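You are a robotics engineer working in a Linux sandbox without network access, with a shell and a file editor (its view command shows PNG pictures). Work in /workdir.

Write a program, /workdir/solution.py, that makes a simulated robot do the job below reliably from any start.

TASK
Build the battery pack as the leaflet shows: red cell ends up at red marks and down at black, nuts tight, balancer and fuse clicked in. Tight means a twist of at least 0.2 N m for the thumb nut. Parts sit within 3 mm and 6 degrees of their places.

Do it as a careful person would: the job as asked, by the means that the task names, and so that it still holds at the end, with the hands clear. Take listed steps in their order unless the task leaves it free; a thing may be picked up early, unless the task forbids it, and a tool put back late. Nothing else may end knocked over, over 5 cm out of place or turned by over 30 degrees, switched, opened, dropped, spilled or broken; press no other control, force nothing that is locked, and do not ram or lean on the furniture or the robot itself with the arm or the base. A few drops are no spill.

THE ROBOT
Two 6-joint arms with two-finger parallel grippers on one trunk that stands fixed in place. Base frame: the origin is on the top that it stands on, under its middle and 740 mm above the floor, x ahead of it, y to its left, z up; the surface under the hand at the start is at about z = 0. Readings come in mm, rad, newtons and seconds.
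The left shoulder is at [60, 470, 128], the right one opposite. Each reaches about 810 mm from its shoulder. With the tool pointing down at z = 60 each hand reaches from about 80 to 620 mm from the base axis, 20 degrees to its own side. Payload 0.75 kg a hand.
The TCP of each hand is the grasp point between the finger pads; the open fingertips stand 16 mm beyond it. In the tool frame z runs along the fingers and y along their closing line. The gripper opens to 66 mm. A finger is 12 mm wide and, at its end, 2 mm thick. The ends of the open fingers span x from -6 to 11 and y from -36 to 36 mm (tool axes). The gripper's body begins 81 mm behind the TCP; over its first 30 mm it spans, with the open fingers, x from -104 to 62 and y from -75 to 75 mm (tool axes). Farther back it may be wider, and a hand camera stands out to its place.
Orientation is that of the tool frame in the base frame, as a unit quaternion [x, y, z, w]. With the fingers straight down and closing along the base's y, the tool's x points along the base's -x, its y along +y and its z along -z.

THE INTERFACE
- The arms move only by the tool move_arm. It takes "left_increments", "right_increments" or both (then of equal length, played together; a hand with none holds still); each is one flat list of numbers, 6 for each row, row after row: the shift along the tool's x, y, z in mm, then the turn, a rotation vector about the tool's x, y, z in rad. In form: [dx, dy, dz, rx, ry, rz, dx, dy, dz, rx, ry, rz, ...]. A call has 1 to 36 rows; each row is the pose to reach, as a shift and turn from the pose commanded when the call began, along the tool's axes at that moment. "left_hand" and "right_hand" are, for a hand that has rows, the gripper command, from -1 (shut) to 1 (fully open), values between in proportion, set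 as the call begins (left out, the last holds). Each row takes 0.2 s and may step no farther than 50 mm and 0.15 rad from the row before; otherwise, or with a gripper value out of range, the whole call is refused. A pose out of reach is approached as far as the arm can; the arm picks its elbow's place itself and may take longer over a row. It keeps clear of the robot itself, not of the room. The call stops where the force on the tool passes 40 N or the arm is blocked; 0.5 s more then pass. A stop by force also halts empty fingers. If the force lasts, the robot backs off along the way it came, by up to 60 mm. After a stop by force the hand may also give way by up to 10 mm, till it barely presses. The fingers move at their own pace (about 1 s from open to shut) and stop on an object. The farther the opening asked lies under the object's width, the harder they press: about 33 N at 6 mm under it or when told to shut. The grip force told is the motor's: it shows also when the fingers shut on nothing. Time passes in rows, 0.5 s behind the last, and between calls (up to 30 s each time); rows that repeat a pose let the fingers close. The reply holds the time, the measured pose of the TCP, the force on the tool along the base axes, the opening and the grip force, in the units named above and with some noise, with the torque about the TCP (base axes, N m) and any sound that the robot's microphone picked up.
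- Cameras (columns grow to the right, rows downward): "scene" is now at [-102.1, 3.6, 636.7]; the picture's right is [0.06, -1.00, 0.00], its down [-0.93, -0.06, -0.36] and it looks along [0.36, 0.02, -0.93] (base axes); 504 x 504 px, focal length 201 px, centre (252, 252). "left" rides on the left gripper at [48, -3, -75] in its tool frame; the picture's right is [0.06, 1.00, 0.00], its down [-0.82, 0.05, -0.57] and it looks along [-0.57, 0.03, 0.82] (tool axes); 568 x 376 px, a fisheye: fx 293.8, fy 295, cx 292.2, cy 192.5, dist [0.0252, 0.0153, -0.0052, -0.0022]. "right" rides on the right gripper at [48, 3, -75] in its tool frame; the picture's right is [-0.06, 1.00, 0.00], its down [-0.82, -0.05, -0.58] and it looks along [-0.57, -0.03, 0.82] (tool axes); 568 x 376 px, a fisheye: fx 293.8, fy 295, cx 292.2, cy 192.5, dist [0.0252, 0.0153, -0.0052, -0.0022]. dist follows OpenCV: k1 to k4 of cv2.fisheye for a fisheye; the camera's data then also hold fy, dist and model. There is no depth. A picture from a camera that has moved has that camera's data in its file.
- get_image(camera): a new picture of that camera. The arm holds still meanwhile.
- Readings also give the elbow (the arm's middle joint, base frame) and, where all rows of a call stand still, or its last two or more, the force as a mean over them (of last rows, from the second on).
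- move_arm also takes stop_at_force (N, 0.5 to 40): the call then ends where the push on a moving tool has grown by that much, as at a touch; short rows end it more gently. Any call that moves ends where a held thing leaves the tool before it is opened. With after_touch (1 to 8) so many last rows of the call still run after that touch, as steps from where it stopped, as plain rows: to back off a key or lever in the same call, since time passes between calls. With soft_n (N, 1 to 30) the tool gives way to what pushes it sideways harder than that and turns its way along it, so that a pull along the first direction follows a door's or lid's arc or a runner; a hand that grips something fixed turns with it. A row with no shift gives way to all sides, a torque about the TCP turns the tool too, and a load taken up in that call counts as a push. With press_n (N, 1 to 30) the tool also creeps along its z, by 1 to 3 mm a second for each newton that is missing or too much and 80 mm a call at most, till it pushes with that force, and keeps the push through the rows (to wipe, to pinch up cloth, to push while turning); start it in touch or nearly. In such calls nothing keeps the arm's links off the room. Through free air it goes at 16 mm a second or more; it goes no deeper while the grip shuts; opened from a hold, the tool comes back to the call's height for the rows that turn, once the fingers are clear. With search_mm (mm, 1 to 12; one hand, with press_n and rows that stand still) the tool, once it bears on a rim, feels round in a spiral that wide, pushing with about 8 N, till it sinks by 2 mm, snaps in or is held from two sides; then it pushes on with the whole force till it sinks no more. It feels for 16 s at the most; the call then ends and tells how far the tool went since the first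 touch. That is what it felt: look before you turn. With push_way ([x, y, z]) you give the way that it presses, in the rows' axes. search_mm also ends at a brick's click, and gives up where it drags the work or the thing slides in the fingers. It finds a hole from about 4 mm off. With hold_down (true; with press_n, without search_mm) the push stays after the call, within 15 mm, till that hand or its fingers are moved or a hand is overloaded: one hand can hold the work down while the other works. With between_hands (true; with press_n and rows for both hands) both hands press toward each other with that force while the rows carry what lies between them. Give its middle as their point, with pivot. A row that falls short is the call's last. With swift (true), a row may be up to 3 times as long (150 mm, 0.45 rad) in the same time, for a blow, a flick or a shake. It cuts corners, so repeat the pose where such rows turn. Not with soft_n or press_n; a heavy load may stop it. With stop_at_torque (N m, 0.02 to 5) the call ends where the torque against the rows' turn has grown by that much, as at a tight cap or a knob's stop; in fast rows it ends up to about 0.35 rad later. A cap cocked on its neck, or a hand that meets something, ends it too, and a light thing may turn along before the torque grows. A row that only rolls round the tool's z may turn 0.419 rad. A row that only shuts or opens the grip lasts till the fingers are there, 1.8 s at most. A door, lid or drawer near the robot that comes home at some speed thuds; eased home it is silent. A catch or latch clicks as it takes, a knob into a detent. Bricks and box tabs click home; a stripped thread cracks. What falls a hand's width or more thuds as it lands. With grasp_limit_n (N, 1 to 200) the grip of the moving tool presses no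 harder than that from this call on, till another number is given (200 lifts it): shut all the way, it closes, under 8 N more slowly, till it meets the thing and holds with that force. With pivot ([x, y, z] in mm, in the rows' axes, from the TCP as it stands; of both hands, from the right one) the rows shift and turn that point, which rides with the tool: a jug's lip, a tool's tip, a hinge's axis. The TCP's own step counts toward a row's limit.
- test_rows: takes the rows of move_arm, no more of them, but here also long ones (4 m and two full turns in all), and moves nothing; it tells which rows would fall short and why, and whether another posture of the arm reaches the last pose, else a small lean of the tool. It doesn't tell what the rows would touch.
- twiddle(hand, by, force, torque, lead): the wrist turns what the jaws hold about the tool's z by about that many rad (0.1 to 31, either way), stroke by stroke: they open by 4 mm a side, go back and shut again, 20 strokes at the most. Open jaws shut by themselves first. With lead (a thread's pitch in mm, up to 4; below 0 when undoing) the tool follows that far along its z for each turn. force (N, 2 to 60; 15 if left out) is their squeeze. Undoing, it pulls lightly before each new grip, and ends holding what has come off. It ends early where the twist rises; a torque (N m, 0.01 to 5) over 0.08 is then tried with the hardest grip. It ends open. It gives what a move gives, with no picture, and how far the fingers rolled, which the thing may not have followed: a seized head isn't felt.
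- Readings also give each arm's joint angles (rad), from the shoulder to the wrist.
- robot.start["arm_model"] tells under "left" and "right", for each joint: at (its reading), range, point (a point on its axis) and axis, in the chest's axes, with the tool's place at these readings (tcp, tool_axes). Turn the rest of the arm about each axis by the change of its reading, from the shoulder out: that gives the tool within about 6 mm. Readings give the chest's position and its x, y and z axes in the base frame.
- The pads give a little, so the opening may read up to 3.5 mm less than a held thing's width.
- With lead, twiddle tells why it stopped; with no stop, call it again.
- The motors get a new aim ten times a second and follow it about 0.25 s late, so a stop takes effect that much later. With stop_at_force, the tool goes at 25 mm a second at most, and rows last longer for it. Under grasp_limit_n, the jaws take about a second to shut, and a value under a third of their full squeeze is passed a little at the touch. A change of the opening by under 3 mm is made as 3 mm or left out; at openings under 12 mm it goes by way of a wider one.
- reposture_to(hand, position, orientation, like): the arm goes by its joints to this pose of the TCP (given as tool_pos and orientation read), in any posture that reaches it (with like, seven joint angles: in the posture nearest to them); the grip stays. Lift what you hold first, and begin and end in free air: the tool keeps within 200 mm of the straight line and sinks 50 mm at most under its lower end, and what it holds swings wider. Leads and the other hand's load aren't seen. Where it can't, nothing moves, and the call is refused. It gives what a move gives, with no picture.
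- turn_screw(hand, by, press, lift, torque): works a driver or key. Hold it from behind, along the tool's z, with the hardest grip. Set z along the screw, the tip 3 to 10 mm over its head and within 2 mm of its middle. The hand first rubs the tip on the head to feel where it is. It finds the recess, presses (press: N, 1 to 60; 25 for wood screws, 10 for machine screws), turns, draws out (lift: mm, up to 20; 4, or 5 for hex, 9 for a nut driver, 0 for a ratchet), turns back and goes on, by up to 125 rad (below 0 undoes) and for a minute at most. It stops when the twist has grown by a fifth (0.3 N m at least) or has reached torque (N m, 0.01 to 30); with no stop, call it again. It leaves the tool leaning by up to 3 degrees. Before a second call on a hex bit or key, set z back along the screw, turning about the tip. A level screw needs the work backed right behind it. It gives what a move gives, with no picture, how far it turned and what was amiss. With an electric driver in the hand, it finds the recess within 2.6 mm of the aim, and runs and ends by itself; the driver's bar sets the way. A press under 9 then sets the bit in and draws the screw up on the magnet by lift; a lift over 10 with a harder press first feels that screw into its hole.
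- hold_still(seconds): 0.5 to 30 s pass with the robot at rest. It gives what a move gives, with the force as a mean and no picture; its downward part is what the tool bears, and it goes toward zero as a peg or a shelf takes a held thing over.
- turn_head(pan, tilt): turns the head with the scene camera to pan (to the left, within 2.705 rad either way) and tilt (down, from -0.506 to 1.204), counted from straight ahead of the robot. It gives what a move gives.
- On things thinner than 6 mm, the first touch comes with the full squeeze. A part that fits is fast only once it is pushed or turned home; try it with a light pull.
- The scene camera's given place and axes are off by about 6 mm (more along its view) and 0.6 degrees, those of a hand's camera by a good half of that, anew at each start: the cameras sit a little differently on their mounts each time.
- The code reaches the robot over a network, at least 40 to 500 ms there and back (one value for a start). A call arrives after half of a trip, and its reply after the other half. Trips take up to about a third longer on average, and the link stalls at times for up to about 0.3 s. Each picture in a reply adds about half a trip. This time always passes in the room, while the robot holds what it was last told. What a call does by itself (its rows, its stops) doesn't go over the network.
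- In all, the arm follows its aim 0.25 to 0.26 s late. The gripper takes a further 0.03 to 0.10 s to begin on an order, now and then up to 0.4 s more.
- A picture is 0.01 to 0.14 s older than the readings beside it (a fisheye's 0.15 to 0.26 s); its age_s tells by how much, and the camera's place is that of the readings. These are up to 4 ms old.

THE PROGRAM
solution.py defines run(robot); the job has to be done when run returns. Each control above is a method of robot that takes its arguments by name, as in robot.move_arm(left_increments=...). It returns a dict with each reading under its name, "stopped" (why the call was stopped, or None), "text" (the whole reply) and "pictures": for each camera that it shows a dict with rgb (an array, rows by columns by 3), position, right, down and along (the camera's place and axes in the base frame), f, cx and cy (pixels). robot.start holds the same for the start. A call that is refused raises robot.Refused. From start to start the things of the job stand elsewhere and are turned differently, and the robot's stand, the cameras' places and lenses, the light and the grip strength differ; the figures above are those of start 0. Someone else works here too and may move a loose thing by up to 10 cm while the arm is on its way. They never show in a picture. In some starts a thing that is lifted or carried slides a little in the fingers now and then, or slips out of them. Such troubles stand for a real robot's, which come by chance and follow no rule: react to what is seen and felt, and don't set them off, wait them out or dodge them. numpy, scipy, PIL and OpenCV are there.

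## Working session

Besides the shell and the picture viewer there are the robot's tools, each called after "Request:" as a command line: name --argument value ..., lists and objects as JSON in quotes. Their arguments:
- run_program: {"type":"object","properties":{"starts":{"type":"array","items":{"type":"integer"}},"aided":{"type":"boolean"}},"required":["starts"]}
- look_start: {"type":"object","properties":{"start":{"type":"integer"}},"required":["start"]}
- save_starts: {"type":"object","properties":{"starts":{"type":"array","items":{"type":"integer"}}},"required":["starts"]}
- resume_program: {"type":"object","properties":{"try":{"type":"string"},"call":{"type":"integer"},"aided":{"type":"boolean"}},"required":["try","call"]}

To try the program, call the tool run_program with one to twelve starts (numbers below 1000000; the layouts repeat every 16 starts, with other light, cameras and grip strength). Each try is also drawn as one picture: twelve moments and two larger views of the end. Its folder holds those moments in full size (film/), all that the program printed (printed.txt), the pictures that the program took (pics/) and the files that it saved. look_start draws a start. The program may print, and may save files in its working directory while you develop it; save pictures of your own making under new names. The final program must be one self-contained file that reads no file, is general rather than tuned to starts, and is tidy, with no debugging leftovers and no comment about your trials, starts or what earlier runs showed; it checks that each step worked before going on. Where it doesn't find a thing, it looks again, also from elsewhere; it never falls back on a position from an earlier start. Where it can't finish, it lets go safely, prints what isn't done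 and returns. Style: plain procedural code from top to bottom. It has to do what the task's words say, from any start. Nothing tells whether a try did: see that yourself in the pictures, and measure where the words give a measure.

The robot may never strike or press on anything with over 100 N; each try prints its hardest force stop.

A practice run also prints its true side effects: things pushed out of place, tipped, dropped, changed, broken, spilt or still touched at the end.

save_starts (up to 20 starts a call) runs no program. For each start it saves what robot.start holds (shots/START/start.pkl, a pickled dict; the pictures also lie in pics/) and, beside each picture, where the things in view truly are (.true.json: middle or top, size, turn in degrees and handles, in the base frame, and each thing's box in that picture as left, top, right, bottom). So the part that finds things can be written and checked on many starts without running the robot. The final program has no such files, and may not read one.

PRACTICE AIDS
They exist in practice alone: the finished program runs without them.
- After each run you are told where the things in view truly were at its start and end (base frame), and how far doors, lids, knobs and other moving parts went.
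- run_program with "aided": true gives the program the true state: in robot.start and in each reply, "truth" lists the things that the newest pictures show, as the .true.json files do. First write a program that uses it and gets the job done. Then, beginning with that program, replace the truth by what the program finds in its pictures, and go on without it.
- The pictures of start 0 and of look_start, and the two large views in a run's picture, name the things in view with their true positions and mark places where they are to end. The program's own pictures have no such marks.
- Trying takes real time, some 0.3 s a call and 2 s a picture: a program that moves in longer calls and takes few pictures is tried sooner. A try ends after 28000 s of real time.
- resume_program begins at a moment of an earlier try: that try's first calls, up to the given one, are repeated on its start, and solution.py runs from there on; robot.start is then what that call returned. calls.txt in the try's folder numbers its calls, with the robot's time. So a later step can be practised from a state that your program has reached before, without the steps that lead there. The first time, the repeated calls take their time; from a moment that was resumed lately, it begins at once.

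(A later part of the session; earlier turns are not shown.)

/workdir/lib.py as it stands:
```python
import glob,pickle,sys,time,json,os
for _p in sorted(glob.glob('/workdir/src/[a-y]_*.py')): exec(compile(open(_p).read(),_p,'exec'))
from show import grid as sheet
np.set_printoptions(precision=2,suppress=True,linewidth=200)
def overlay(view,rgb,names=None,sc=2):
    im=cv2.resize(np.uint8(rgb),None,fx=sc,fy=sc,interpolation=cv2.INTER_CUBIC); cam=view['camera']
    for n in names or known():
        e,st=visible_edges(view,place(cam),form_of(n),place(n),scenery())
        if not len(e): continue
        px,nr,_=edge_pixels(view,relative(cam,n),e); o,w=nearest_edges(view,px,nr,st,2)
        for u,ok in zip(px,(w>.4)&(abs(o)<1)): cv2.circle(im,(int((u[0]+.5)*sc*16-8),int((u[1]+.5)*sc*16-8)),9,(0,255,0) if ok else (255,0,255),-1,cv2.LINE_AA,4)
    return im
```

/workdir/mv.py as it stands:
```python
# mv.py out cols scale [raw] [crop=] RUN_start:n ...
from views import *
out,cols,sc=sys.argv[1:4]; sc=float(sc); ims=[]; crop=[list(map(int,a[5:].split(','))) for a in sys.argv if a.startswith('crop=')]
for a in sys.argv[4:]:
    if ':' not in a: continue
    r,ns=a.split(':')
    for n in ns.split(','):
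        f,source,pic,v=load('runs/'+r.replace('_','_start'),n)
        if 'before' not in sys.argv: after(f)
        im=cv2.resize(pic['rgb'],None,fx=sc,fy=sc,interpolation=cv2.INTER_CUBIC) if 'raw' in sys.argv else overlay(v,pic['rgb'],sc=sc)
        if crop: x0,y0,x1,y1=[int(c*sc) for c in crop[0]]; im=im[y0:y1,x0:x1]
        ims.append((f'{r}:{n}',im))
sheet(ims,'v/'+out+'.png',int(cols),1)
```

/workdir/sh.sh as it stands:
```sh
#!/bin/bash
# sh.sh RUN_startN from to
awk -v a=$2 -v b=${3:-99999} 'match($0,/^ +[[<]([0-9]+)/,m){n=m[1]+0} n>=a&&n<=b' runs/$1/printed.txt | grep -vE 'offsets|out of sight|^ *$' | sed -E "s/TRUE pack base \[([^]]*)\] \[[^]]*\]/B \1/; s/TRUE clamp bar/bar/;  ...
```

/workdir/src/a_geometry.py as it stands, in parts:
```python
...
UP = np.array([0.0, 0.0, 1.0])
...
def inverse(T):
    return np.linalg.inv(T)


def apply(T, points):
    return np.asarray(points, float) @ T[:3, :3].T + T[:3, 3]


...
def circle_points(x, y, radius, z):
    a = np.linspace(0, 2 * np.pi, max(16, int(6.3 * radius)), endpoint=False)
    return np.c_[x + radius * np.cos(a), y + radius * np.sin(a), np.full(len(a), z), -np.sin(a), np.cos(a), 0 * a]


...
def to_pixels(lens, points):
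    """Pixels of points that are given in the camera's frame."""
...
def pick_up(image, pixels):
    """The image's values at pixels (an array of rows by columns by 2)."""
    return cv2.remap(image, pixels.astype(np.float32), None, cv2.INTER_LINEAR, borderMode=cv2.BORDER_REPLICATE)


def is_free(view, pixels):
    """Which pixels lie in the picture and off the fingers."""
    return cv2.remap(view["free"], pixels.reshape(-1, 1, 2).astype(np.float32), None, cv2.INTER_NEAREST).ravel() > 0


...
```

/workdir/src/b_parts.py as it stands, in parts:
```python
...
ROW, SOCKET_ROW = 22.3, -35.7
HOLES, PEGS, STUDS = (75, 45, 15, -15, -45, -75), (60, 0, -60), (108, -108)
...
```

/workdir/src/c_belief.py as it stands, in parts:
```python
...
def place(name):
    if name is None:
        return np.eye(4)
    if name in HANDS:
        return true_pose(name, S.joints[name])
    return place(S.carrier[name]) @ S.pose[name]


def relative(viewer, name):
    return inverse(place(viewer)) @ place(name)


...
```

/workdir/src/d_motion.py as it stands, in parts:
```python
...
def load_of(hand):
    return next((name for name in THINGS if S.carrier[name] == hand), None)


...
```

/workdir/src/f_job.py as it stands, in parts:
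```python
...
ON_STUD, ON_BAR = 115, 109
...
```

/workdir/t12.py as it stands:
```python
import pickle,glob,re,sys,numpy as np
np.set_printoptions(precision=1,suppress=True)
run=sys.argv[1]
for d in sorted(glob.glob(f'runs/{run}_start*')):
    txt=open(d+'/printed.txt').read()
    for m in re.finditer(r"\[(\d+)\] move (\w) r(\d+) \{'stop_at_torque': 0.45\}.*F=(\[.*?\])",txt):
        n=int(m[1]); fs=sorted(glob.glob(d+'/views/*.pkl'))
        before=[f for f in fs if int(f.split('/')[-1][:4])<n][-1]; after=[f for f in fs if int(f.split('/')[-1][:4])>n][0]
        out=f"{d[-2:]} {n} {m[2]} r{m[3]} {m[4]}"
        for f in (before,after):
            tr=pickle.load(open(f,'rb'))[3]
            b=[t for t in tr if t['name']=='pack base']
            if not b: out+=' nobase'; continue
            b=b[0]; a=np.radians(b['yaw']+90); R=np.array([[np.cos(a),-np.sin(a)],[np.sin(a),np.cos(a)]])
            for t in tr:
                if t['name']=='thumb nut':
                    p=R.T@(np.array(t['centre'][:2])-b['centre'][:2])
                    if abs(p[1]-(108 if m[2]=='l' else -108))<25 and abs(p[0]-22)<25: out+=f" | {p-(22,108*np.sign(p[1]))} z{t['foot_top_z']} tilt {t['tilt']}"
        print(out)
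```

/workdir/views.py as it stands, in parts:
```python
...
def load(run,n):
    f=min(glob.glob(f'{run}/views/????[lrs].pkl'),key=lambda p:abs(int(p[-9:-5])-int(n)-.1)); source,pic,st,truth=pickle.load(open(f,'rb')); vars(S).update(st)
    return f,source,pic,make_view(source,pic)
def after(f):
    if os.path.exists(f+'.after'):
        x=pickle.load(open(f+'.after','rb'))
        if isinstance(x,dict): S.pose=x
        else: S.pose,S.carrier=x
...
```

```bash
cd /workdir; W=150 ./sh.sh 026_start17 423 594 | grep -vE '^ ?<|TRUE|^ *B ' | awk 'NR<150'; python3 t12.py 026
```

```text
 [423] r r26 t=888.9 p=[226.5, -373.5, 198.5] F=[3.7, 3.7, 2.6] gap=42.2 
 [424] l r14 {h: 0.272} t=892.6 p=[288.3, 195.3, 172.5] F=[-4.2, 7.3, -3.7] gap=41.7 
 [426] l r4 t=896.6 p=[291.1, 194.1, 147.4] F=[0.8, -2.3, 3.3] gap=41.7 
 [428] l r3 t=899.4 p=[290.2, 194.6, 133.4] F=[0.8, -1.2, 3.5] gap=41.7 
 [429] l r2 {h: 0.272} t=900.7 p=[290.1, 194.7, 133.2] F=[-0.4, -0.7, 3.3] gap=41.7 
HEIGHT 109.25 109.4
 [431] l r1 t=902.8 p=[289.7, 194.9, 131.6] F=[-3.4, 1.9, 0.8] gap=41.7 
 [432] l r2 {h: -1.0} t=904.4 p=[289.5, 195, 131.5] F=[-3.2, 1.3, 1.2] gap=24.8 
 [433] l r5 {tq: 0.36} t=906.2 p=[289.4, 194.9, 131.4] F=[-0.8, -1.9, 4.3] gap=24.8 
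TURN nut 1 lim 0.36 stop False twist 0.10 count 109.35
 [434] l r2 {h: 0.272} t=908.5 p=[289.4, 194.9, 131.4] F=[0.9, -1.4, 0.1] gap=41.8 
HEIGHT 109 109.3
 [436] l r1 t=911.9 p=[290.1, 194.6, 131.2] F=[1.3, -2.1, 2.5] gap=41.8 
 [437] l r2 {h: -1.0} t=913.5 p=[289.4, 194.7, 131.1] F=[0.2, -1.4, 4.3] gap=24.7 
 [438] l r5 {tq: np.float64(0.345)} t=915.4 p=[289, 194.6, 131] F=[-2, -0.6, 4] gap=24.7 
TURN nut 1 lim 0.34 stop False twist 0.03 count 109.29
 [439] l r5 {tq: np.float64(0.345)} t=917.3 p=[288.8, 194.6, 131] F=[-1.8, -1.6, 4] gap=24.7 
TURN nut 1 lim 0.34 stop False twist 0.00 count 109.24
 [440] l r6 {tq: np.float64(0.345)} t=919.3 p=[288.6, 194.7, 130.9] F=[-2.8, 0.3, 3] gap=24.5 
TURN nut 1 lim 0.34 stop False twist 0.05 count 109.18
 [441] l r6 {tq: np.float64(0.345)} t=921.3 p=[288.5, 194.9, 130.9] F=[-4.3, 2.4, 2.8] gap=24.5 
TURN nut 1 lim 0.34 stop False twist 0.04 count 109.13
 [442] l r6 {tq: np.float64(0.345)} t=923.4 p=[288.5, 195.1, 130.8] F=[-3.3, 1.7, 2.3] gap=24.5 
TURN nut 1 lim 0.34 stop False twist 0.03 count 109.07
 [443] l r6 {tq: np.float64(0.345)} t=925.4 p=[288.6, 195.2, 130.7] F=[-3.6, 2.2, 2.3] gap=24.5 
TURN nut 1 lim 0.34 stop False twist 0.03 count 109.02
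 [444] l r2 {h: 0.272} t=927.7 p=[288.5, 195.3, 130.7] F=[1.8, -1.9, 0.8] gap=41.5 
 [445] l r14 t=931.5 p=[289.6, 195.3, 130.7] F=[-1.8, 2.5, 0.5] gap=41.5 
HEIGHT 109.75 109.0
 [447] l r2 t=934.2 p=[290.9, 195, 134.9] F=[-3.3, 7.5, -1.7] gap=41.5 
 [448] l r1 t=935.3 p=[291.5, 194, 135] F=[-1.3, 1.6, -0.4] gap=41.5 
 [449] l r2 {h: -1.0} t=936.9 p=[289.3, 193.9, 135] F=[-3.5, 5.2, 0] gap=24.1 
 [450] l r6 {tq: np.float64(0.345)} t=939 p=[289, 193.9, 134.9] F=[-6.7, 6.9, -0.6] gap=24.3 
TURN nut 1 lim 0.34 stop False twist 0.05 count 109.00
 [451] l r6 {tq: np.float64(0.345)} t=941 p=[288.7, 194.2, 134.9] F=[-2.9, 1.7, 3.1] gap=24.3 
TURN nut 1 lim 0.34 stop False twist 0.10 count 109.00
 [452] l r2 {h: 0.272} t=942.5 p=[290.1, 192.3, 134.9] F=[0.2, -0.2, 0] gap=42.3 
HEIGHT 111 109.0
 [454] l r2 t=945.5 p=[289.1, 194.7, 133.7] F=[4.6, -9.6, 1.3] gap=42.3 
 [455] l r1 t=946.5 p=[289.1, 195.7, 133.8] F=[0.3, -2.8, -1.7] gap=42.3 
 [456] l r2 {h: -1.0} t=948.2 p=[289.2, 195.5, 133.8] F=[4.1, -6.9, 0.3] gap=24.1 
 [457] l r6 {tq: np.float64(0.329)} t=950.2 p=[289.3, 195.4, 133.7] F=[5.3, -7.6, 0.5] gap=24.1 
TURN nut 1 lim 0.33 stop False twist 0.10 count 109.00
 [458] l r2 {h: 0.272} t=951.8 p=[289.7, 195.9, 133.9] F=[3.2, -5.6, 0.3] gap=42.2 
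HEIGHT 109.75 109.0
 [460] l r1 t=954.2 p=[288.9, 196.6, 133.9] F=[2.1, -2, 0] gap=42.2 
 [461] l r2 {h: -1.0} t=955.9 p=[289.3, 195.9, 133.9] F=[-0.2, -2.1, 0.8] gap=24.3 
 [462] l r6 {tq: np.float64(0.315)} t=957.9 p=[289.4, 195.7, 133.8] F=[3.3, -6.8, 1.5] gap=24.3 
TURN nut 1 lim 0.32 stop False twist 0.21 count 109.00
 [463] l r2 {h: 0.272} t=959.4 p=[290.2, 196.2, 133.8] F=[3.5, -4.8, 0.6] gap=42.3 
HEIGHT 109.25 109.0
 [465] l r1 t=962.1 p=[289.3, 196.8, 133.9] F=[0.1, -0.4, -1.6] gap=42.3 
 [466] l r2 {h: -1.0} t=963.7 p=[289.7, 195.8, 134.4] F=[-1.1, -0.5, -0.4] gap=24.5 
 [467] l r5 {tq: np.float64(0.3)} t=966.8 p=[289.8, 195.5, 134.4] F=[0.7, -1.1, -0.4] gap=24.7 
TURN nut 1 lim 0.30 stop False twist 0.44 count 109.00
 [468] l r2 {h: 0.272} t=968.2 p=[289.7, 196.7, 134.5] F=[-0.9, -1.1, -1.5] gap=41.5 
HEIGHT 106.5 109.0
 [470] l r2 t=971.1 p=[289.4, 195.3, 131.4] F=[-1, -0.8, 3.6] gap=41.5 
 [471] l r1 t=972.2 p=[289.1, 195.2, 131.2] F=[-0.3, -1.1, 1.6] gap=41.5 
 [472] l r2 {h: -1.0} t=973.8 p=[289, 195.3, 131.1] F=[2.1, -2.5, 6.3] gap=24.8 
 [473] l r5 {tq: np.float64(0.285)} t=976.3 p=[289.3, 195.3, 130.7] F=[-0.8, 0.3, 3.8] gap=24.1 
TURN nut 1 lim 0.28 stop False twist 0.23 count 109.00
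 [474] l r2 {h: 0.272} t=977.7 p=[289.7, 195.3, 130.6] F=[0.4, -1.5, 2.7] gap=42.2 
HEIGHT 106.25 109.0
 [476] l r1 t=980.4 p=[289.7, 196, 129.5] F=[1.5, -1.8, 3.5] gap=42.2 
 [477] l r2 {h: -1.0} t=982 p=[288.9, 195.3, 129.3] F=[-3.1, 2.8, 0.6] gap=24.1 
 [478] l r5 {tq: np.float64(0.27)} t=983.4 p=[288.5, 195.5, 129.3] F=[1.2, -0.8, 1.9] gap=24.3 stopped in row 3 (left hand): the torque grew by the am
TURN nut 1 lim 0.27 stop True twist -0.39 count 109.00
 [479] l r2 {h: 0.272} t=984.8 p=[288.5, 195.5, 129.3] F=[-1.6, 2.1, -0.8] gap=42.2 
HEIGHT 106.5 109.0
 [481] l r2 t=986.9 p=[290.4, 193.1, 138.2] F=[1.4, -1, -5.5] gap=42.2 
 [482] l r3 t=988.4 p=[289.5, 193.3, 134] F=[0.2, -0.5, 3.7] gap=42.2 
 [483] l r2 t=989.6 p=[288.7, 193.7, 132] F=[0.1, -1.9, 2.6] gap=42.2 
 [484] l r1 t=990.6 p=[287.8, 194.8, 130.9] F=[-2.4, 1.1, 1.4] gap=42.2 
 [485] l r2 {h: -1.0} t=992.1 p=[289, 195.2, 130.6] F=[0.4, -2.1, 4.6] gap=24.5 
 [486] l r5 {tq: np.float64(0.255)} t=994.4 p=[289, 195.2, 130.5] F=[0.9, -1.2, 2.9] gap=24.7 
TURN nut 1 lim 0.26 stop False twist 0.17 count 109.00
 [487] l r2 {h: 0.272} t=995.9 p=[289.2, 195.4, 130.4] F=[-1.3, 0, 1.4] gap=41.7 
HEIGHT 109 109.0
 [489] l r1 t=998.7 p=[289.5, 195.6, 130.1] F=[-0.3, -0.6, 0.4] gap=41.7 
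 [490] l r2 {h: -1.0} t=1000.4 p=[288.7, 195.6, 130] F=[-0.6, 0.3, 1.8] gap=24.3 
 [491] l r5 {tq: np.float64(0.24)} t=1002 p=[288.6, 196.2, 129.8] F=[1.8, -1.2, 1.7] gap=24.3 stopped in row 3 (left hand): the torque grew by the amo
TURN nut 1 lim 0.24 stop True twist -0.34 count 109.00
 [492] l r2 {h: 0.272} t=1003.6 p=[288.5, 196.2, 129.7] F=[1.3, -1.9, 0.9] gap=42.3 
 [493] l r5 t=1005.5 p=[289.2, 195.4, 179.1] F=[0.3, -0.5, -4.9] gap=42.3 
 [494] l r16 t=1009.6 p=[226.6, 385.4, 201.7] F=[4.1, -2.2, 2.5] gap=42.3 
 [495] r r17 {h: 0.272} t=1014 p=[200.9, -4.9, 170.8] F=[-3.8, -12.2, -3.8] gap=42.2 
 [497] r r4 t=1017.3 p=[199.2, 0.1, 144.9] F=[1.3, 2.2, 3.6] gap=42.2 
 [499] r r3 t=1019.8 p=[198.8, -1.5, 130] F=[1.1, 2.1, 3.7] gap=42.2 
 [500] r r2 {h: 0.272} t=1021.1 p=[198.7, -1.5, 129.7] F=[0.5, 1.3, 2.7] gap=42.2 
HEIGHT 107.75 109.4
 [502] r r1 t=1023 p=[198.8, -1.6, 128.4] F=[1, 3.5, 3.2] gap=42.2 
 [503] r r2 {h: -1.0} t=1024.7 p=[199.2, -1.7, 128.2] F=[2.5, 2.2, 3.2] gap=24.5 
 [504] r r5 {tq: 0.36} t=1026.5 p=[199.5, -1.9, 128] F=[2.6, 3.6, 5.3] gap=24.5 
TURN nut 2 lim 0.36 stop False twist 0.10 count 109.35
 [505] r r2 {h: 0.272} t=1028.3 p=[199.6, -1.8, 128] F=[0.7, 4.8, 1.2] gap=42.3 
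HEIGHT 108 109.3
 [507] r r1 t=1031.2 p=[198.7, -1.1, 127.9] F=[0.6, 1.6, 1.6] gap=42.3 
 [508] r r2 {h: -1.0} t=1033.2 p=[198, -3.3, 126.7] F=[0.5, -0.2, 5.5] gap=24.5 
 [509] r r6 {tq: np.float64(0.345)} t=1036.1 p=[197.8, -3.2, 126.7] F=[1.5, 1.7, 4.3] gap=24.5 
TURN nut 2 lim 0.34 stop False twist 0.10 count 109.29
 [510] r r2 {h: 0.272} t=1037.6 p=[198.2, -2.6, 126.6] F=[1.1, 0.6, 1.6] gap=42.3 
HEIGHT 106.75 109.3
 [512] r r2 t=1040.4 p=[199.9, -3.1, 129] F=[0.6, 2.3, -5] gap=42.3 
 [513] r r1 t=1041.4 p=[200.2, -2.1, 130.9] F=[-0.3, -1.7, -3.9] gap=42.3 
 [514] r r2 {h: -1.0} t=1043 p=[200.2, -2, 131.2] F=[1.1, 5, 0] gap=24.7 
 [515] r r5 {tq: np.float64(0.329)} t=1044.8 p=[200.5, -2.6, 131.1] F=[0, -0.3, -0.3] gap=24.7 
TURN nut 2 lim 0.33 stop False twist 0.16 count 109.24
 [516] r r2 {h: 0.272} t=1046.3 p=[200.5, -2.5, 131.4] F=[0.7, 1.8, -2.5] gap=41.7 
 [517] r r10 t=1049.1 p=[200.4, -1.7, 132] F=[2.3, 6.4, -2] gap=41.7 
HEIGHT 108.25 109.2
 [519] r r2 t=1052.2 p=[195.8, -3.4, 129.8] F=[3.8, 13, 0.3] gap=41.7 
 [520] r r1 t=1053.3 p=[195, -3.4, 129.2] F=[1.5, 5.5, -1.6] gap=41.7 
 [521] r r2 {h: -1.0} t=1054.9 p=[197, -4.3, 129.2] F=[4.6, 11.7, 0.9] gap=24.5 
 [522] r r6 {tq: np.float64(0.315)} t=1057.7 p=[196.3, -4.2, 129.4] F=[2.1, 4.6, 1.2] gap=24.3 
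TURN nut 2 lim 0.32 stop False twist 0.16 count 109.18
 [523] r r2 {h: 0.272} t=1059.2 p=[195.6, -4.4, 129.2] F=[0.8, 3.1, -2.3] gap=42.3 
HEIGHT 106.25 109.2
 [525] r r1 t=1061.8 p=[196.1, -3.9, 129.7] F=[3.2, 9.4, 0.2] gap=42.3 
 [526] r r2 {h: -1.0} t=1063.5 p=[195.8, -4.3, 129.7] F=[1.3, 2.7, 0.1] gap=24.3 
 [527] r r6 {tq: np.float64(0.3)} t=1066.3 p=[195.6, -3.4, 129.9] F=[0.1, -1.2, -1] gap=24.3 
TURN nut 2 lim 0.30 stop False twist 0.20 count 109.13
 [528] r r2 {h: 0.272} t=1067.8 p=[194.8, -5.3, 130.2] F=[-1.4, -3.8, -3.5] gap=42.3 
HEIGHT 107.5 109.1
 [530] r r2 t=1070.6 p=[198, -1.4, 131.1] F=[-4.6, -11.1, -1.5] gap=42.3 
 [531] r r1 t=1071.6 p=[198.4, -0.8, 131] F=[-3.9, -9.2, -1.1] gap=42.3 
 [532] r r2 {h: -1.0} t=1073.2 p=[199.6, -3, 130.6] F=[-1, -3.8, 2.9] gap=24.3 
 [533] r r6 {tq: np.float64(0.285)} t=1076.5 p=[199.6, -3.2, 130.5] F=[1.1, -0.3, 6.1] gap=24.3 
TURN nut 2 lim 0.28 stop False twist 0.23 count 109.08
 [534] r r2 {h: 0.272} t=1077.9 p=[199.5, -0.3, 130.5] F=[-0.8, -1.5, 1.1] gap=42.3 
HEIGHT 109.25 109.1
 [536] r r2 t=1080.9 p=[197.5, -2.5, 128.2] F=[3.9, 13.2, 0.1] gap=42.3 
 [537] r r1 t=1081.9 p=[196.7, -3.6, 128.5] F=[4, 13, 0.3] gap=42.3 
 [538] r r2 {h: -1.0} t=1083.6 p=[197.4, -2.7, 128.6] F=[4.2, 16.9, 0.1] gap=24.7 
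 [539] r r6 {tq: np.float64(0.27)} t=1086.5 p=[197.5, -2.4, 128.6] F=[2.8, 7.1, -0.6] gap=24.7 
TURN nut 2 lim 0.27 stop False twist 0.21 count 109.02
 [540] r r2 {h: 0.272} t=1087.9 p=[197, -4, 128.9] F=[2.6, 5.1, -1.9] gap=41.7 
HEIGHT 109 109.0
 [542] r r1 t=1090.5 p=[196.6, -3.9, 129.3] F=[2.3, 6.5, 0] gap=41.7 
 [543] r r2 {h: -1.0} t=1091.9 p=[197.5, -2.3, 129.5] F=[4.1, 9.1, 0.5] gap=24.8 
 [544] r r5 {tq: np.float64(0.255)} t=1094.5 p=[197.8, -2.1, 129.4] F=[3.8, 6.8, 0.2] gap=24.8 
TURN nut 2 lim 0.26 stop False twist 0.22 count 109.00
 [545] r r2 {h: 0.272} t=1096.8 p=[197.9, -2, 129.4] F=[0.8, 3.8, 1.5] gap=41.8 
HEIGHT 108.5 109.0
 [547] r r1 t=1099.5 p=[197, -5.7, 129.5] F=[0.2, -2.7, -3.8] gap=41.8 
 [548] r r2 {h: -1.0} t=1100.9 p=[199.6, -4.9, 130.4] F=[1.7, 2.4, -0.9] gap=24.7 
 [549] r r5 {tq: np.float64(0.24)} t=1103.9 p=[198.8, -5.1, 130] F=[3.1, 4.4, 1.4] gap=24.7 
TURN nut 2 lim 0.24 stop False twist 0.26 count 109.00
 [550] r r2 {h: 0.272} t=1105.4 p=[197.4, -5, 130.4] F=[1.9, 3.3, -1.6] gap=41.7 
16 338 l r10 [1.3, -1.2, 6.6] | [-0.2 -0.7] z[116.0, 131.0] tilt 2 | [-0.2  0.3] z[115.0, 129.0] tilt 0
16 397 r r10 [1.4, 5.9, 1.2] | [ 0.2 -1.8] z[117.0, 132.0] tilt 1 | [0.2 0.2] z[115.0, 129.0] tilt 0
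17 315 l r10 [-1.7, 0.7, 3.7] | [-0.5 -0. ] z[116.0, 130.0] tilt 1 | [0.4 0.4] z[115.0, 129.0] tilt 0
17 375 r r10 [-1.0, -0.7, 0.4] | [ 1.6 -1.5] z[118.0, 133.0] tilt 1 | [-0.1 -0. ] z[115.0, 129.0] tilt 0
19 327 l r10 [0.0, 0.6, 1.7] | [ 0.7 -0.6] z[115.0, 129.0] tilt 0 | [ 0.7 -0.6] z[114.0, 128.0] tilt 0
19 387 r r9 [1.1, -3.3, 1.1] | [-1.5 -0.6] z[118.0, 133.0] tilt 2 | [-0.2  7.5] z[103.0, 135.0] tilt 38
20 337 l r10 [1.9, -8.1, -0.3] | [ 0.3 -0.9] z[115.0, 129.0] tilt 0 | [ 0.3 -0.9] z[115.0, 129.0] tilt 0
20 397 r r10 [-1.5, -1.6, 1.0] | [-0.6 -1.1] z[116.0, 130.0] tilt 1 | [-0.7 -0.1] z[114.0, 128.0] tilt 0
22 343 l r9 [1.3, -1.5, -1.4] | [1.4 0.4] z[117.0, 132.0] tilt 2 | [1.4 0.4] z[115.0, 129.0] tilt 0
22 414 r r10 [-4.3, -17.6, -2.8] | [0.7 0. ] z[116.0, 131.0] tilt 1 | [-0.3 -0. ] z[115.0, 129.0] tilt 0
23 309 l r10 [-1.8, 0.2, 2.3] | [0.  0.9] z[115.0, 129.0] tilt 0 | [0.  0.9] z[114.0, 128.0] tilt 0
23 370 r r10 [-2.4, -4.8, -5.3] | [-0.3  0.6] z[115.0, 129.0] tilt 0 | [-0.3  0.6] z[114.0, 128.0] tilt 0
24 352 l r9 [1.2, -3.8, -1.1] | [-1.3  0.1] z[117.0, 132.0] tilt 3 | [-1.3  0.1] z[115.0, 129.0] tilt 0
24 414 r r10 [1.3, 0.5, 0.5] | [-3.5 -0.6] z[116.0, 131.0] tilt 1 | [1.4 0.6] z[114.0, 128.0] tilt 0
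25 325 l r10 [-3.9, 9.3, -2.4] | [ 0.2 -0.2] z[115.0, 129.0] tilt 0 | [ 0.2 -0.2] z[114.0, 128.0] tilt 0
25 393 r r9 [2.2, 1.3, 0.7] | [-0.2 -0.3] z[115.0, 129.0] tilt 0 | [-0.2 -0.3] z[114.0, 128.0] tilt 0
26 332 l r10 [-1.6, -1.6, 0.6] | [0. 1.] z[115.0, 131.0] tilt 2 | [0. 0.] z[115.0, 129.0] tilt 0
26 397 r r9 [0.1, -1.3, 2.4] | [-1.  2.] z[118.0, 133.0] tilt 2 | [0. 0.] z[115.0, 129.0] tilt 0
```

```bash
cd /workdir; cat views.py; cat > t17.py <<'EOF'
# bore contrast on the studs, in views from above at the good yaw
from views import *
import re,glob
def contrast(view,y):
    heights = np.arange(ON_BAR - 3, ON_STUD + 3, 0.25)
    best=[]
    for dx,dy in itertools.product((-1,0,1),repeat=2):
        rings = [circle_points(ROW+dx,y+dy, radius, 12.3)[:, :3] + heights[:, None, None] * UP for radius in (4.6, 2.2)]
        outer, inner = (np.log(pick_up(view["image"], to_pixels(view, apply(relative(view["camera"], "base"), ring))) + 5) for ring in rings)
        c=outer.mean((1, 2)) - inner.mean((1, 2)); best.append((c.max(),heights[c.argmax()]))
    return best[4],max(best)
for d in sorted(glob.glob('runs/026_start*')):
    txt=open(d+'/printed.txt').read()
    m=re.search(r'== mark 10 call (\d+)',txt)
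    if not m: continue
    for f in sorted(glob.glob(d+'/views/*.pkl')):
        n=int(f.split('/')[-1][:4])
        if n<int(m[1])-2 or not os.path.exists(f+'.after'): continue
        f,source,pic,v=load(d,n); after(f); tr=pickle.load(open(f,'rb'))[3]
        if source=='scene' or load_of(source): continue
        for y in STUDS:
            p=apply(place('base'),(ROW,y,109+21)); q=apply(inverse(place(source)),p)
            if 10<q[2]<120 and np.hypot(*q[:2])<(10 if q[2]<60 else 120):
                b=[t for t in tr if t['name']=='pack base']; z=None
                nuts=[t['foot_top_z'] for t in tr if t['name']=='thumb nut' and np.linalg.norm(np.array(t['centre'][:2])-p[:2])<12]
                px=to_pixels(v,apply(relative(v['camera'],'base'),(ROW,y,121)))
                if is_free(v,px[None])[0]:
                    a,b=contrast(v,y); print(d[-2:],n,source[0],y,q.round(),nuts,f'{a[0]:.2f} {a[1]} | {b[0]:.2f} {b[1]}')
EOF
export OMP_NUM_THREADS=1; python3 t17.py
```

```text
# python3 views.py RUN out.png cols scale [raw] [crop=x0,y0,x1,y1] n...
from lib import *
import lib
def load(run,n):
    f=min(glob.glob(f'{run}/views/????[lrs].pkl'),key=lambda p:abs(int(p[-9:-5])-int(n)-.1)); source,pic,st,truth=pickle.load(open(f,'rb')); vars(S).update(st)
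    return f,source,pic,make_view(source,pic)
def after(f):
    if os.path.exists(f+'.after'):
        x=pickle.load(open(f+'.after','rb'))
        if isinstance(x,dict): S.pose=x
        else: S.pose,S.carrier=x
if __name__=='__main__':
    run,out,cols,sc=sys.argv[1:5]; ims=[]; raw='raw' in sys.argv; sc=float(sc)
    crop=[list(map(int,a[5:].split(','))) for a in sys.argv if a.startswith('crop=')]
    for n in [a for a in sys.argv[5:] if a.isdigit()]:
        f,source,pic,v=load(run,n)
        after(f)
        im=cv2.resize(pic['rgb'],None,fx=sc,fy=sc,interpolation=cv2.INTER_CUBIC) if raw else overlay(v,pic['rgb'],sc=sc)
        if crop: x0,y0,x1,y1=[int(c*sc) for c in crop[0]]; im=im[y0:y1,x0:x1]
        ims.append((n,im))
    sheet(ims,out,int(cols),1)
16 427 r -108 [ 3. -3. 51.] [[113.0, 127.0]] 1.19 112.0 | 1.25 108.5
16 429 r -108 [ 0. -2. 17.] [[113.0, 127.0]] 1.51 111.5 | 1.72 110.25
16 441 r -108 [ 6.  1. 69.] [[113.0, 127.0]] 0.69 117.75 | 0.69 117.75
16 443 r -108 [10. 30. 70.] [[113.0, 127.0]] 0.92 110.0 | 0.94 114.75
17 275 r 108 [-99.  -1.  61.] [] 0.04 106.0 | 0.05 106.0
17 425 l 108 [-3.  2. 41.] [[109.0, 123.0]] 1.01 109.25 | 1.04 111.5
17 427 l 108 [ 1. -0. 16.] [[109.0, 123.0]] 1.37 109.0 | 1.37 109.0
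17 496 r -108 [-3.  3. 40.] [[109.0, 123.0]] 1.03 107.75 | 1.09 110.25
17 498 r -108 [ 2. -1. 14.] [[109.0, 123.0]] 1.22 108.0 | 1.27 110.25
17 652 l 108 [-33. 107.  98.] [[109.0, 123.0]] 0.76 107.5 | 0.81 106.0
17 652 l -108 [ -32. -109.   93.] [[109.0, 123.0]] 0.67 107.25 | 0.68 106.0
19 288 r 108 [-96.   2.  64.] [] 0.00 108.0 | 0.00 108.0
19 403 r -108 [-12.  32. 118.] [] 0.06 116.0 | 0.17 117.5
19 405 r -108 [ 9.  3. 63.] [] 0.07 117.75 | 0.09 117.75
20 427 r -108 [ 2.  4. 68.] [[112.0, 126.0]] 0.63 117.75 | 0.83 117.75
22 458 l 108 [-3. -3. 42.] [[110.0, 124.0]] 1.01 110.25 | 1.02 113.5
22 460 l 108 [ 1.  0. 15.] [[110.0, 124.0]] 1.37 110.0 | 1.38 112.75
22 554 r -108 [-1. -1. 37.] [[109.0, 123.0]] 0.77 107.5 | 1.00 107.25
22 556 r -108 [ 1. -0. 15.] [[109.0, 123.0]] 1.00 108.0 | 1.20 106.0
22 673 r -108 [ 5. 14. 66.] [[109.0, 123.0]] 0.47 117.0 | 0.53 116.25
22 675 r -108 [-0.  2. 44.] [[109.0, 123.0]] 0.80 108.25 | 1.17 107.5
22 677 r -108 [-1.  0. 14.] [[109.0, 123.0]] 0.88 109.0 | 1.31 108.25
22 705 r -108 [ 5. 15. 66.] [[109.0, 123.0]] 0.60 117.0 | 0.60 117.0
22 707 r -108 [-2.  2. 44.] [[109.0, 123.0]] 0.77 108.0 | 1.11 107.75
22 709 r -108 [-0. -0. 16.] [[109.0, 123.0]] 0.83 108.25 | 1.18 108.0
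22 783 r -108 [ 3. 15. 67.] [[109.0, 123.0]] 0.55 116.0 | 0.55 116.0
22 785 r -108 [30. 78. 72.] [[109.0, 123.0]] 1.09 109.0 | 1.21 106.0
22 788 l 108 [-1.  1. 40.] [[109.0, 123.0]] 1.03 110.25 | 1.07 107.0
22 790 l 108 [ 2.  1. 15.] [[109.0, 123.0]] 1.09 109.25 | 1.16 111.0
22 979 l -108 [19. 94. 93.] [[109.0, 123.0]] 0.14 117.75 | 0.17 117.75
22 981 l -108 [18. 95. 63.] [[109.0, 123.0]] -0.08 106.0 | 0.22 114.0
22 991 r -108 [-100.    2.  100.] [[109.0, 123.0]] -0.01 112.25 | -0.00 111.25
22 1081 l -108 [ 12.  97. 104.] [[109.0, 123.0]] 0.57 108.75 | 1.07 109.0
22 1083 l -108 [15. 96. 75.] [[109.0, 123.0]] 0.42 110.25 | 0.74 109.25
22 1093 r -108 [-91.   7.  93.] [[109.0, 123.0]] 0.01 115.0 | 0.03 114.5
22 1171 l -108 [ 26. 102. 105.] [[109.0, 123.0]] 0.21 107.25 | 0.21 107.25
22 1173 l -108 [ 22. 104.  74.] [[109.0, 123.0]] 0.12 106.0 | 0.19 106.75
22 1184 r -108 [-109.    8.   88.] [[109.0, 123.0]] 0.09 106.0 | 0.27 106.0
22 1191 r -108 [-104.    8.   92.] [[109.0, 123.0]] -0.09 106.0 | 0.12 106.0
22 1269 l -108 [ 20.  96. 107.] [[109.0, 123.0]] 0.30 109.0 | 0.56 109.25
22 1271 l -108 [25. 94. 77.] [[109.0, 123.0]] 0.21 112.0 | 0.30 110.5
22 1281 r -108 [-100.    3.   99.] [[109.0, 123.0]] -0.00 113.25 | 0.01 112.0
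22 1382 l -108 [  7.  96. 110.] [[109.0, 123.0]] 0.44 108.75 | 0.70 109.25
22 1384 l -108 [ 11. 102.  78.] [[109.0, 123.0]] 0.15 116.5 | 0.32 117.75
22 1394 r -108 [-97.   9.  99.] [[109.0, 123.0]] 0.02 112.25 | 0.02 111.75
23 398 r -108 [ 2. -2. 41.] [[112.0, 126.0]] 1.31 110.0 | 1.47 112.25
23 400 r -108 [ 1.  1. 17.] [[112.0, 126.0]] 1.50 110.5 | 1.59 111.0
23 422 r -108 [ 1. -5. 39.] [[110.0, 124.0]] 1.21 109.75 | 1.24 107.75
23 424 r -108 [ 1.  3. 15.] [[110.0, 124.0]] 1.36 108.25 | 1.43 111.0
23 438 l 108 [-2. -0. 37.] [[109.0, 123.0]] 1.33 109.25 | 1.35 112.0
23 440 l 108 [-0.  0. 16.] [[109.0, 123.0]] 1.64 109.25 | 1.64 109.25
23 513 r -108 [-4.  3. 35.] [[109.0, 123.0]] 1.13 108.5 | 1.13 108.5
23 515 r -108 [ 2. -0. 17.] [[109.0, 123.0]] 1.26 108.5 | 1.26 108.5
23 665 l 108 [-29. 106. 102.] [[109.0, 123.0]] 1.19 107.75 | 1.24 109.5
23 665 l -108 [ -30. -110.   99.] [[109.0, 123.0]] 1.08 106.5 | 1.11 108.25
24 426 r -108 [ 7.  5. 68.] [[114.0, 128.0]] 1.23 117.75 | 1.23 117.75
24 428 r -108 [ -3. -29.  64.] [[114.0, 128.0]] 1.16 114.25 | 1.16 114.25
25 419 r -108 [ 5.  4. 62.] [[112.0, 126.0]] 0.37 117.75 | 0.82 117.75
25 421 r -108 [12. -1. 63.] [[112.0, 126.0]] 0.61 117.75 | 0.89 115.25
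25 428 l 108 [ 2. 25. 63.] [[109.0, 123.0]] 0.49 107.5 | 0.69 112.0
26 289 r 108 [-97.   2.  60.] [] 0.00 113.75 | 0.05 117.75
26 443 l 108 [-2. -2. 41.] [[109.0, 123.0]] 1.05 110.0 | 1.11 106.5
26 445 l 108 [ 0.  2. 17.] [[109.0, 123.0]] 1.34 109.5 | 1.35 106.75
26 540 r -108 [-2. -1. 38.] [[109.0, 123.0]] 1.20 108.0 | 1.22 111.0
26 542 r -108 [ 2. -0. 15.] [[109.0, 123.0]] 1.34 108.0 | 1.35 106.0
26 669 r -108 [ 3.  3. 73.] [[109.0, 123.0]] 0.77 117.5 | 0.82 113.25
26 671 r -108 [-0. 37. 71.] [[109.0, 123.0]] 0.95 111.25 | 1.10 114.0
26 673 r -108 [-2.  1. 44.] [[109.0, 123.0]] 0.85 108.5 | 1.19 107.5
26 675 r -108 [ 1.  1. 17.] [[109.0, 123.0]] 0.89 108.25 | 1.36 110.0
26 805 r -108 [ 2.  4. 72.] [[109.0, 123.0]] 0.73 117.75 | 0.76 117.75
26 807 r -108 [-2. 36. 70.] [[109.0, 123.0]] 1.03 110.5 | 1.05 115.0
26 810 l 108 [ 1. 64. 61.] [[109.0, 123.0]] 0.90 107.25 | 0.90 107.25
26 816 l 108 [ 1. -3. 40.] [[109.0, 123.0]] 0.88 110.5 | 1.00 113.0
26 818 l 108 [-2. -0. 17.] [[109.0, 123.0]] 1.26 109.25 | 1.30 106.25
26 1299 l -108 [-12.  88. 112.] [[109.0, 123.0]] 0.58 107.25 | 1.00 107.75
26 1417 l -108 [-19.  83. 111.] [[109.0, 123.0]] 1.02 106.5 | 1.04 106.0
26 1538 l -108 [-10.  90. 108.] [[109.0, 123.0]] 1.04 107.5 | 1.05 106.5
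```

```bash
cd /workdir; W=230 ./sh.sh 027_start27 12 50 | cut -c1-230
```

```text
 [12] r r2 t=62.5 p=[258.7, -229.1, 73.8] F=[4.1, 5.7, -2.2] gap=30 
 [13] r r5 t=64.2 p=[258.4, -228.3, 52.3] F=[1.6, 2.2, 5.4] gap=30 
 [14] r r2 {h: -1.0} t=65.6 p=[258.3, -228.4, 51.1] F=[1.5, 3.2, 5.1] gap=12.9 
 [15] r r5 t=67.2 p=[256.7, -228.7, 76.9] F=[-0.1, -1.3, -5.7] gap=12.9 
 [16] r r24 t=73 p=[142.4, 61.7, 84] F=[1.8, 10.3, 2.6] gap=12.9 
 <17> base: 0.85 step [ 2.4 1.2 4.6 0. -0.4 -0.2] 
 <17> balancer: 0.50 NOT SEEN step [ 0. 0. -0. 0. -0. -0.] 
 <17> balancer: 0.50 step [-0.2 0.6 -1.6 0.8 0.4 0.3] 
 [18] r r2 t=77.3 p=[148.3, 62.7, 80] F=[0.5, 6.8, 1.9] gap=12.9 
 <19> base: 0.80 step [-0. -0.2 -0. -0.1 -0. -0. ] 
 <19> balancer: 0.35 NOT SEEN step [ 0. 0. 0. 0. -0. -0.] 
 <19> balancer: 0.36 NOT SEEN step [ 0. 0. 0. 0. -0. -0.] 
OFFSET [-0. 2. 0.]
 [20] r r2 t=79.3 p=[144.7, 67.7, 82.5] F=[-0.6, -7.3, 0.6] gap=12.9 
 [21] r r2 t=80.3 p=[147.2, 66.5, 79.6] F=[1.5, 5.1, 4.2] gap=12.9 
 [22] r r2 t=81.3 p=[146.9, 65.4, 76.9] F=[0, -1.9, 1.5] gap=12.9 
 [23] r r2 t=82.3 p=[146.3, 67.1, 76.3] F=[1.2, 5.7, 3] gap=12.9 
 [24] r r2 t=83.3 p=[145.9, 65.3, 75.1] F=[0.2, 2.7, 1.7] gap=12.9 
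 [25] r r2 t=84.3 p=[144.9, 64.8, 76] F=[-1.3, -10, -3] gap=12.9 
 [26] r r2 t=85.3 p=[147, 68.1, 77.7] F=[-0.8, -1.8, 0.3] gap=12.9 
 [27] r r2 t=86.3 p=[145.9, 64.9, 74.4] F=[0.7, 2, 0] gap=12.9 
 [28] r r2 t=87.3 p=[144.7, 64.6, 74.7] F=[-1.6, -12.2, -3.7] gap=12.9 
 [29] r r2 t=88.3 p=[145.1, 65.5, 77.9] F=[-1.7, -15.1, -3.1] gap=12.9 
 [30] r r4 t=89.7 p=[145.8, 66.8, 77.5] F=[-0.7, -5.8, 1] gap=12.9 
 [31] r r2 {'press_n': 16, 'search_mm': 4, 'push_way': [-0.004, 0.011, 0.999]} t=107.5 p=[146.7, 69.9, 68] F=[1.8, 5.1, 11.1] gap=12.9 the right tool went since the first touch: [0.9, 0.8, -0.1]
FEEL 16 ['time_s: 107.5', 'the right tool went since the first touch: [0.9, 0.8, -0.1]']
 TRUE base [178, 2, 58] [0, 116] -94 0; module [148, 66, 44] [23, 65] -96 3; fuse [275, -294, 26] [10, 41] -75 0
 [33] r r2 {'press_n': 23, 'search_mm': 4, 'push_way': [0.015, 0.010, 0.999]} t=124.5 p=[147, 70.5, 68.1] F=[0.7, 10, 10.9] gap=12.9 the right tool went since the first touch: [0.3, 0.7, 0]
FEEL 23 ['time_s: 124.5', 'the right tool went since the first touch: [0.3, 0.7, 0]']
 TRUE base [178, 2, 58] [0, 116] -94 0; module [148, 67, 44] [23, 65] -95 3; fuse [275, -294, 26] [10, 41] -75 0
 [35] r r2 {'press_n': 30, 'search_mm': 4, 'push_way': [0.015, 0.005, 0.999]} t=141.4 p=[147.3, 71.5, 68] F=[-5.2, -11.9, 5.6] gap=12.9 the right tool went since the first touch: [0.1, 0.8, 0]
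FEEL 30 ['time_s: 141.4', 'the right tool went since the first touch: [0.1, 0.8, 0]']
 TRUE base [178, 2, 58] [0, 116] -94 0; module [148, 68, 44] [23, 65] -94 3; fuse [275, -294, 26] [10, 41] -75 0
 <37> base: 0.82 step [0.1 0.1 0.1 0. 0. 0. ] 
 <37> balancer: 0.64 step [-0.2 0. 2.5 1.2 -0. -0.5] 
 [38] r r3 t=143.7 p=[159.8, 66.2, 71.3] F=[-2.2, -5.9, -0.5] gap=12.9 
 <39> base: 0.87 step [-0. 0.6 -0. 0.1 0.1 0. ] 
 <39> balancer: 0.61 step [ 0.2 0. -0.1 -0.1 -0.2 0.1] 
 [40] r r2 t=145.7 p=[156.7, 60.8, 63.8] F=[-1.3, -17.4, -2.1] gap=12.9 
 <41> base: 0.79 step [ 0. -0.3 -0.2 -0.1 0. 0. ] 
 <41> balancer: 0.57 step [-0. 0. 0.1 0.1 0.1 0. ] 
OFFSET [1.2 1.6 0. ]
 [42] r r2 t=147.3 p=[156.8, 62.7, 65] F=[-0.4, -4.8, -4.1] gap=12.9 
 [43] r r2 t=148.3 p=[156.5, 63.7, 66.2] F=[4.5, 7.5, -3.1] gap=12.9 
 [44] r r2 t=149.3 p=[156.6, 63.8, 66.7] F=[3, -0.6, -5.8] gap=12.9 
 [45] r r2 t=150.4 p=[140.3, 67.6, 71.6] F=[1.1, 2.8, -2.8] gap=12.9 
 [46] r r2 t=151.4 p=[144.4, 65.5, 73.1] F=[0.4, 0.7, -3.6] gap=12.9 
 [47] r r2 t=152.3 p=[144.9, 65.5, 73.4] F=[-1.8, -9.5, -1.6] gap=12.9 
 [48] r r2 t=153.4 p=[146.3, 66.1, 74.4] F=[-3.3, -15.5, -1.4] gap=12.9 
 [49] r r2 t=154.4 p=[147, 66.8, 77.1] F=[-2.5, -18.5, -2.3] gap=12.9 
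 [50] r r4 t=155.8 p=[147.8, 66.9, 72.2] F=[-2.4, -18.3, -2.7] gap=12.9 
```

```bash
cd /workdir; cat > /tmp/a.py <<'EOF'
import pickle,numpy as np
np.set_printoptions(precision=3,suppress=True,linewidth=200)
L=pickle.load(open('runs/027_start27/calls.pkl','rb'))
for n,name,k,out in L:
    if 15<=n<=56:
        r=np.array(k.get('right_increments',[0]*6)).reshape(-1,6)[-1]
        print(n,r,np.array(out['right_joint angles']),out['right_tool_pos'],out['right_elbow'],out['left_tool_pos'] if n==16 else '', (out['stopped'] or '')[:50])
print([o['text'] for n,_,k,o in L if n in(38,45)])
EOF
python3 /tmp/a.py
```

```text
15 [ -3.091  -4.235 -34.417   0.02   -0.023  -0.005] [ 0.899 -0.023  0.     2.128 -0.021  1.035 -0.932] [256.7, -228.7, 76.9] [93.0, -429.2, 429.1]  
16 [-307.727   34.42    -8.048   -0.037    0.004    0.344] [ 1.417  0.719  0.     0.953  0.     1.484 -0.089] [142.4, 61.7, 84.0] [96.9, -229.9, 314.1] [234.2, 391.8, 198.9] 
18 [-1.544 -9.616  6.188  0.013 -0.011  0.018] [ 1.41   0.719  0.     0.967 -0.009  1.459 -0.086] [148.3, 62.7, 80.0] [98.9, -231.2, 313.9]  
20 [-6.592  7.449 -2.225 -0.005 -0.024 -0.009] [ 1.417  0.721  0.     0.955 -0.007  1.449 -0.08 ] [144.7, 67.7, 82.5] [97.0, -230.2, 314.0]  
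21 [ 4.439 -5.426  6.512 -0.002  0.018  0.01 ] [ 1.41   0.723  0.     0.963 -0.003  1.443 -0.08 ] [147.2, 66.5, 79.6] [99.0, -230.0, 314.1]  
22 [-0.083  4.651  1.193  0.007  0.003 -0.011] [ 1.414  0.726  0.     0.965 -0.01   1.447 -0.08 ] [146.9, 65.4, 76.9] [97.9, -229.1, 313.1]  
23 [-0.494  1.395 -0.201 -0.008 -0.003 -0.01 ] [ 1.414  0.726  0.     0.965 -0.007  1.436 -0.08 ] [146.3, 67.1, 76.3] [97.9, -229.1, 313.1]  
24 [ 1.556  0.068  0.356 -0.     0.008 -0.001] [ 1.414  0.728  0.     0.97  -0.007  1.442 -0.08 ] [145.9, 65.3, 75.1] [97.9, -229.1, 313.1]  
25 [-3.804 -0.273 -5.608  0.001 -0.016  0.001] [ 1.414  0.728  0.     0.967 -0.003  1.447 -0.08 ] [144.9, 64.8, 76.0] [97.9, -229.1, 313.1]  
26 [-1.25  -1.404 -0.052  0.007 -0.006 -0.001] [ 1.414  0.728  0.     0.962 -0.01   1.436 -0.082] [147.0, 68.1, 77.7] [97.9, -229.1, 313.1]  
27 [ 4.902  2.058  4.615 -0.01   0.021 -0.   ] [ 1.415  0.728  0.     0.972 -0.009  1.442 -0.082] [145.9, 64.9, 74.4] [97.9, -229.1, 313.1]  
28 [-3.832 -0.092 -4.435  0.    -0.016  0.011] [ 1.415  0.728  0.     0.97  -0.003  1.445 -0.082] [144.7, 64.6, 74.7] [97.9, -229.1, 313.1]  
29 [-0.635 -1.494 -1.485  0.008 -0.003 -0.002] [ 1.415  0.728  0.     0.96  -0.005  1.452 -0.082] [145.1, 65.5, 77.9] [97.9, -229.1, 313.1]  
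30 [ 1.163  0.381  5.985 -0.002  0.015  0.   ] [ 1.415  0.73   0.     0.958 -0.007  1.447 -0.082] [145.8, 66.8, 77.5] [97.9, -228.9, 311.9]  
31 [0. 0. 0. 0. 0. 0.] [ 1.414  0.733  0.     0.983 -0.007  1.4   -0.065] [146.7, 69.9, 68.0] [98.0, -228.0, 311.0]  
33 [0. 0. 0. 0. 0. 0.] [ 1.412  0.737  0.     0.977 -0.002  1.403 -0.089] [147.0, 70.5, 68.1] [99.2, -228.1, 309.7]  
35 [0. 0. 0. 0. 0. 0.] [ 1.41   0.738  0.     0.974  0.003  1.403 -0.103] [147.3, 71.5, 68.0] [99.0, -226.9, 310.0]  
38 [ -2.086  -0.14  -18.609   0.002  -0.016  -0.   ] [ 1.391  0.74   0.     0.962 -0.01   1.433 -0.103] [159.8, 66.2, 71.3] [103.8, -228.0, 310.1]  
40 [ 6.482  9.514 12.043 -0.009  0.063  0.003] [ 1.395  0.764  0.     0.941 -0.01   1.48  -0.098] [156.7, 60.8, 63.8] [104.1, -223.0, 303.0]  
42 [ -4.591   3.013 -15.359   0.002  -0.042  -0.003] [ 1.395  0.764  0.     0.935 -0.01   1.475 -0.098] [156.8, 62.7, 65.0] [104.1, -223.0, 303.0]  
43 [-0.968  3.914 -3.615 -0.002 -0.007 -0.003] [ 1.395  0.764  0.     0.932 -0.01   1.475 -0.098] [156.5, 63.7, 66.2] [104.1, -223.0, 303.0]  
44 [-0.83   3.738 -3.125 -0.003 -0.007 -0.003] [ 1.395  0.764  0.     0.932 -0.01   1.475 -0.091] [156.6, 63.8, 66.7] [103.9, -223.0, 303.9]  
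45 [-0.884  3.767 -2.926 -0.003 -0.007 -0.005] [ 1.422  0.757  0.     0.927 -0.002  1.477 -0.089] [140.3, 67.6, 71.6] [97.0, -223.0, 305.0]  
46 [ 4.064 -7.87   3.226 -0.001  0.012  0.003] [ 1.414  0.745  0.     0.942  0.003  1.47  -0.096] [144.4, 65.5, 73.1] [99.0, -226.1, 307.9]  
47 [-1.682 -2.566  7.447  0.008  0.012  0.012] [ 1.414  0.745  0.     0.941  0.002  1.471 -0.091] [144.9, 65.5, 73.4] [99.0, -226.1, 307.9]  
48 [-0.469 -0.958 -0.215  0.002 -0.001  0.001] [ 1.41   0.745  0.     0.937  0.002  1.471 -0.089] [146.3, 66.1, 74.4] [99.0, -226.1, 307.9]  
49 [-0.404 -0.531  0.188  0.002 -0.001 -0.011] [ 1.41   0.749  0.     0.923  0.     1.482 -0.089] [147.0, 66.8, 77.1] [100.1, -225.0, 307.1]  
50 [ 0.649  0.399  5.488 -0.002  0.013  0.002] [ 1.41   0.761  0.     0.918 -0.005  1.484 -0.089] [147.8, 66.9, 72.2] [100.0, -223.1, 304.1]  
51 [ 2.276 -0.487 15.988  0.002  0.01  -0.002] [ 1.41   0.759  0.     0.935 -0.007  1.456 -0.089] [148.6, 68.4, 68.1] [99.9, -224.1, 305.0]  
52 [0. 0. 0. 0. 0. 0.] [ 1.408  0.771  0.     0.913 -0.005  1.452 -0.089] [149.5, 73.6, 67.7] [100.9, -220.9, 301.8]  
54 [0. 0. 0. 0. 0. 0.] [ 1.408  0.775  0.     0.906 -0.005  1.454 -0.086] [150.5, 74.4, 67.9] [101.0, -220.9, 301.3]  
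56 [0. 0. 0. 0. 0. 0.] [ 1.407  0.782  0.     0.892 -0.005  1.464 -0.091] [151.3, 74.9, 67.9] [101.2, -220.0, 299.1]  
["time_s: 143.7\nleft_tool_pos: [234.0, 392.3, 199.0]\nleft_orientation: [-0.025, 0.999, 0.03, 0.021]\nleft_contact_force: [0.1, -1.0, 0.2]\nleft_wrist_torque: [0.0, -0.01, 0.08]\nleft_finger_gap: 66.0\nleft_grasp_force: 0.1\nleft_joint angles: [0.496, -0.567, 0.0, 2.187, -0.073, 1.515, 0.55]\nleft_elbow: [-36.9, 522.9, 413.2]\nright_tool_pos: [159.8, 66.2, 71.3]\nright_orientation: [-0.679, 0.734, -0.001, 0.007]\nright_contact_force: [-2.2, -5.9, -0.5]\nright_wrist_torque: [-0.12, 0.05, -0.1]\nright_finger_gap: 12.9\nright_grasp_force: 28.5\nright_joint angles: [1.391, 0.74, 0.0, 0.962, -0.01, 1.433, -0.103]\nright_elbow: [103.8, -228.0, 310.1]\nright joints allow a turn about the tool's z of: [3.142, -2.793]\nchest position: [0.1, 0.1, 127.9]\nchest axes: [[1.0, 0.0, 0.0], [0.0, 1.0, 0.0], [0.0, 0.0, 1.0]]\nhead pan, tilt: [0.021, 1.136]", "time_s: 150.4\nleft_tool_pos: [234.0, 392.3, 199.0]\nleft_orientation: [-0.025, 0.999, 0.03, 0.021]\nleft_contact_force: [-0.3, -0.8, 0.2]\nleft_wrist_torque: [0.01, -0.02, 0.01]\nleft_finger_gap: 66.0\nleft_grasp_force: 0.0\nleft_joint angles: [0.496, -0.567, 0.0, 2.187, -0.073, 1.515, 0.548]\nleft_elbow: [-36.9, 522.9, 413.2]\nright_tool_pos: [140.3, 67.6, 71.6]\nright_orientation: [-0.686, 0.728, -0.007, -0.007]\nright_contact_force: [1.1, 2.8, -2.8]\nright_wrist_torque: [-0.12, -0.04, 0.12]\nright_finger_gap: 12.9\nright_grasp_force: 27.6\nright_joint angles: [1.422, 0.757, 0.0, 0.927, -0.002, 1.477, -0.089]\nright_elbow: [97.0, -223.0, 305.0]\nright joints allow a turn about the tool's z of: [3.142, -2.967]\nchest position: [0.1, 0.1, 127.9]\nchest axes: [[1.0, 0.0, 0.0], [0.0, 1.0, 0.0], [0.0, 0.0, 1.0]]\nhead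 pan, tilt: [0.021, 1.136]"]
```

```bash
cd /workdir; export OMP_NUM_THREADS=1; python3 mv.py out 3 1 027_27:17,19,32,37,39,41
```

```text
(no output)
```

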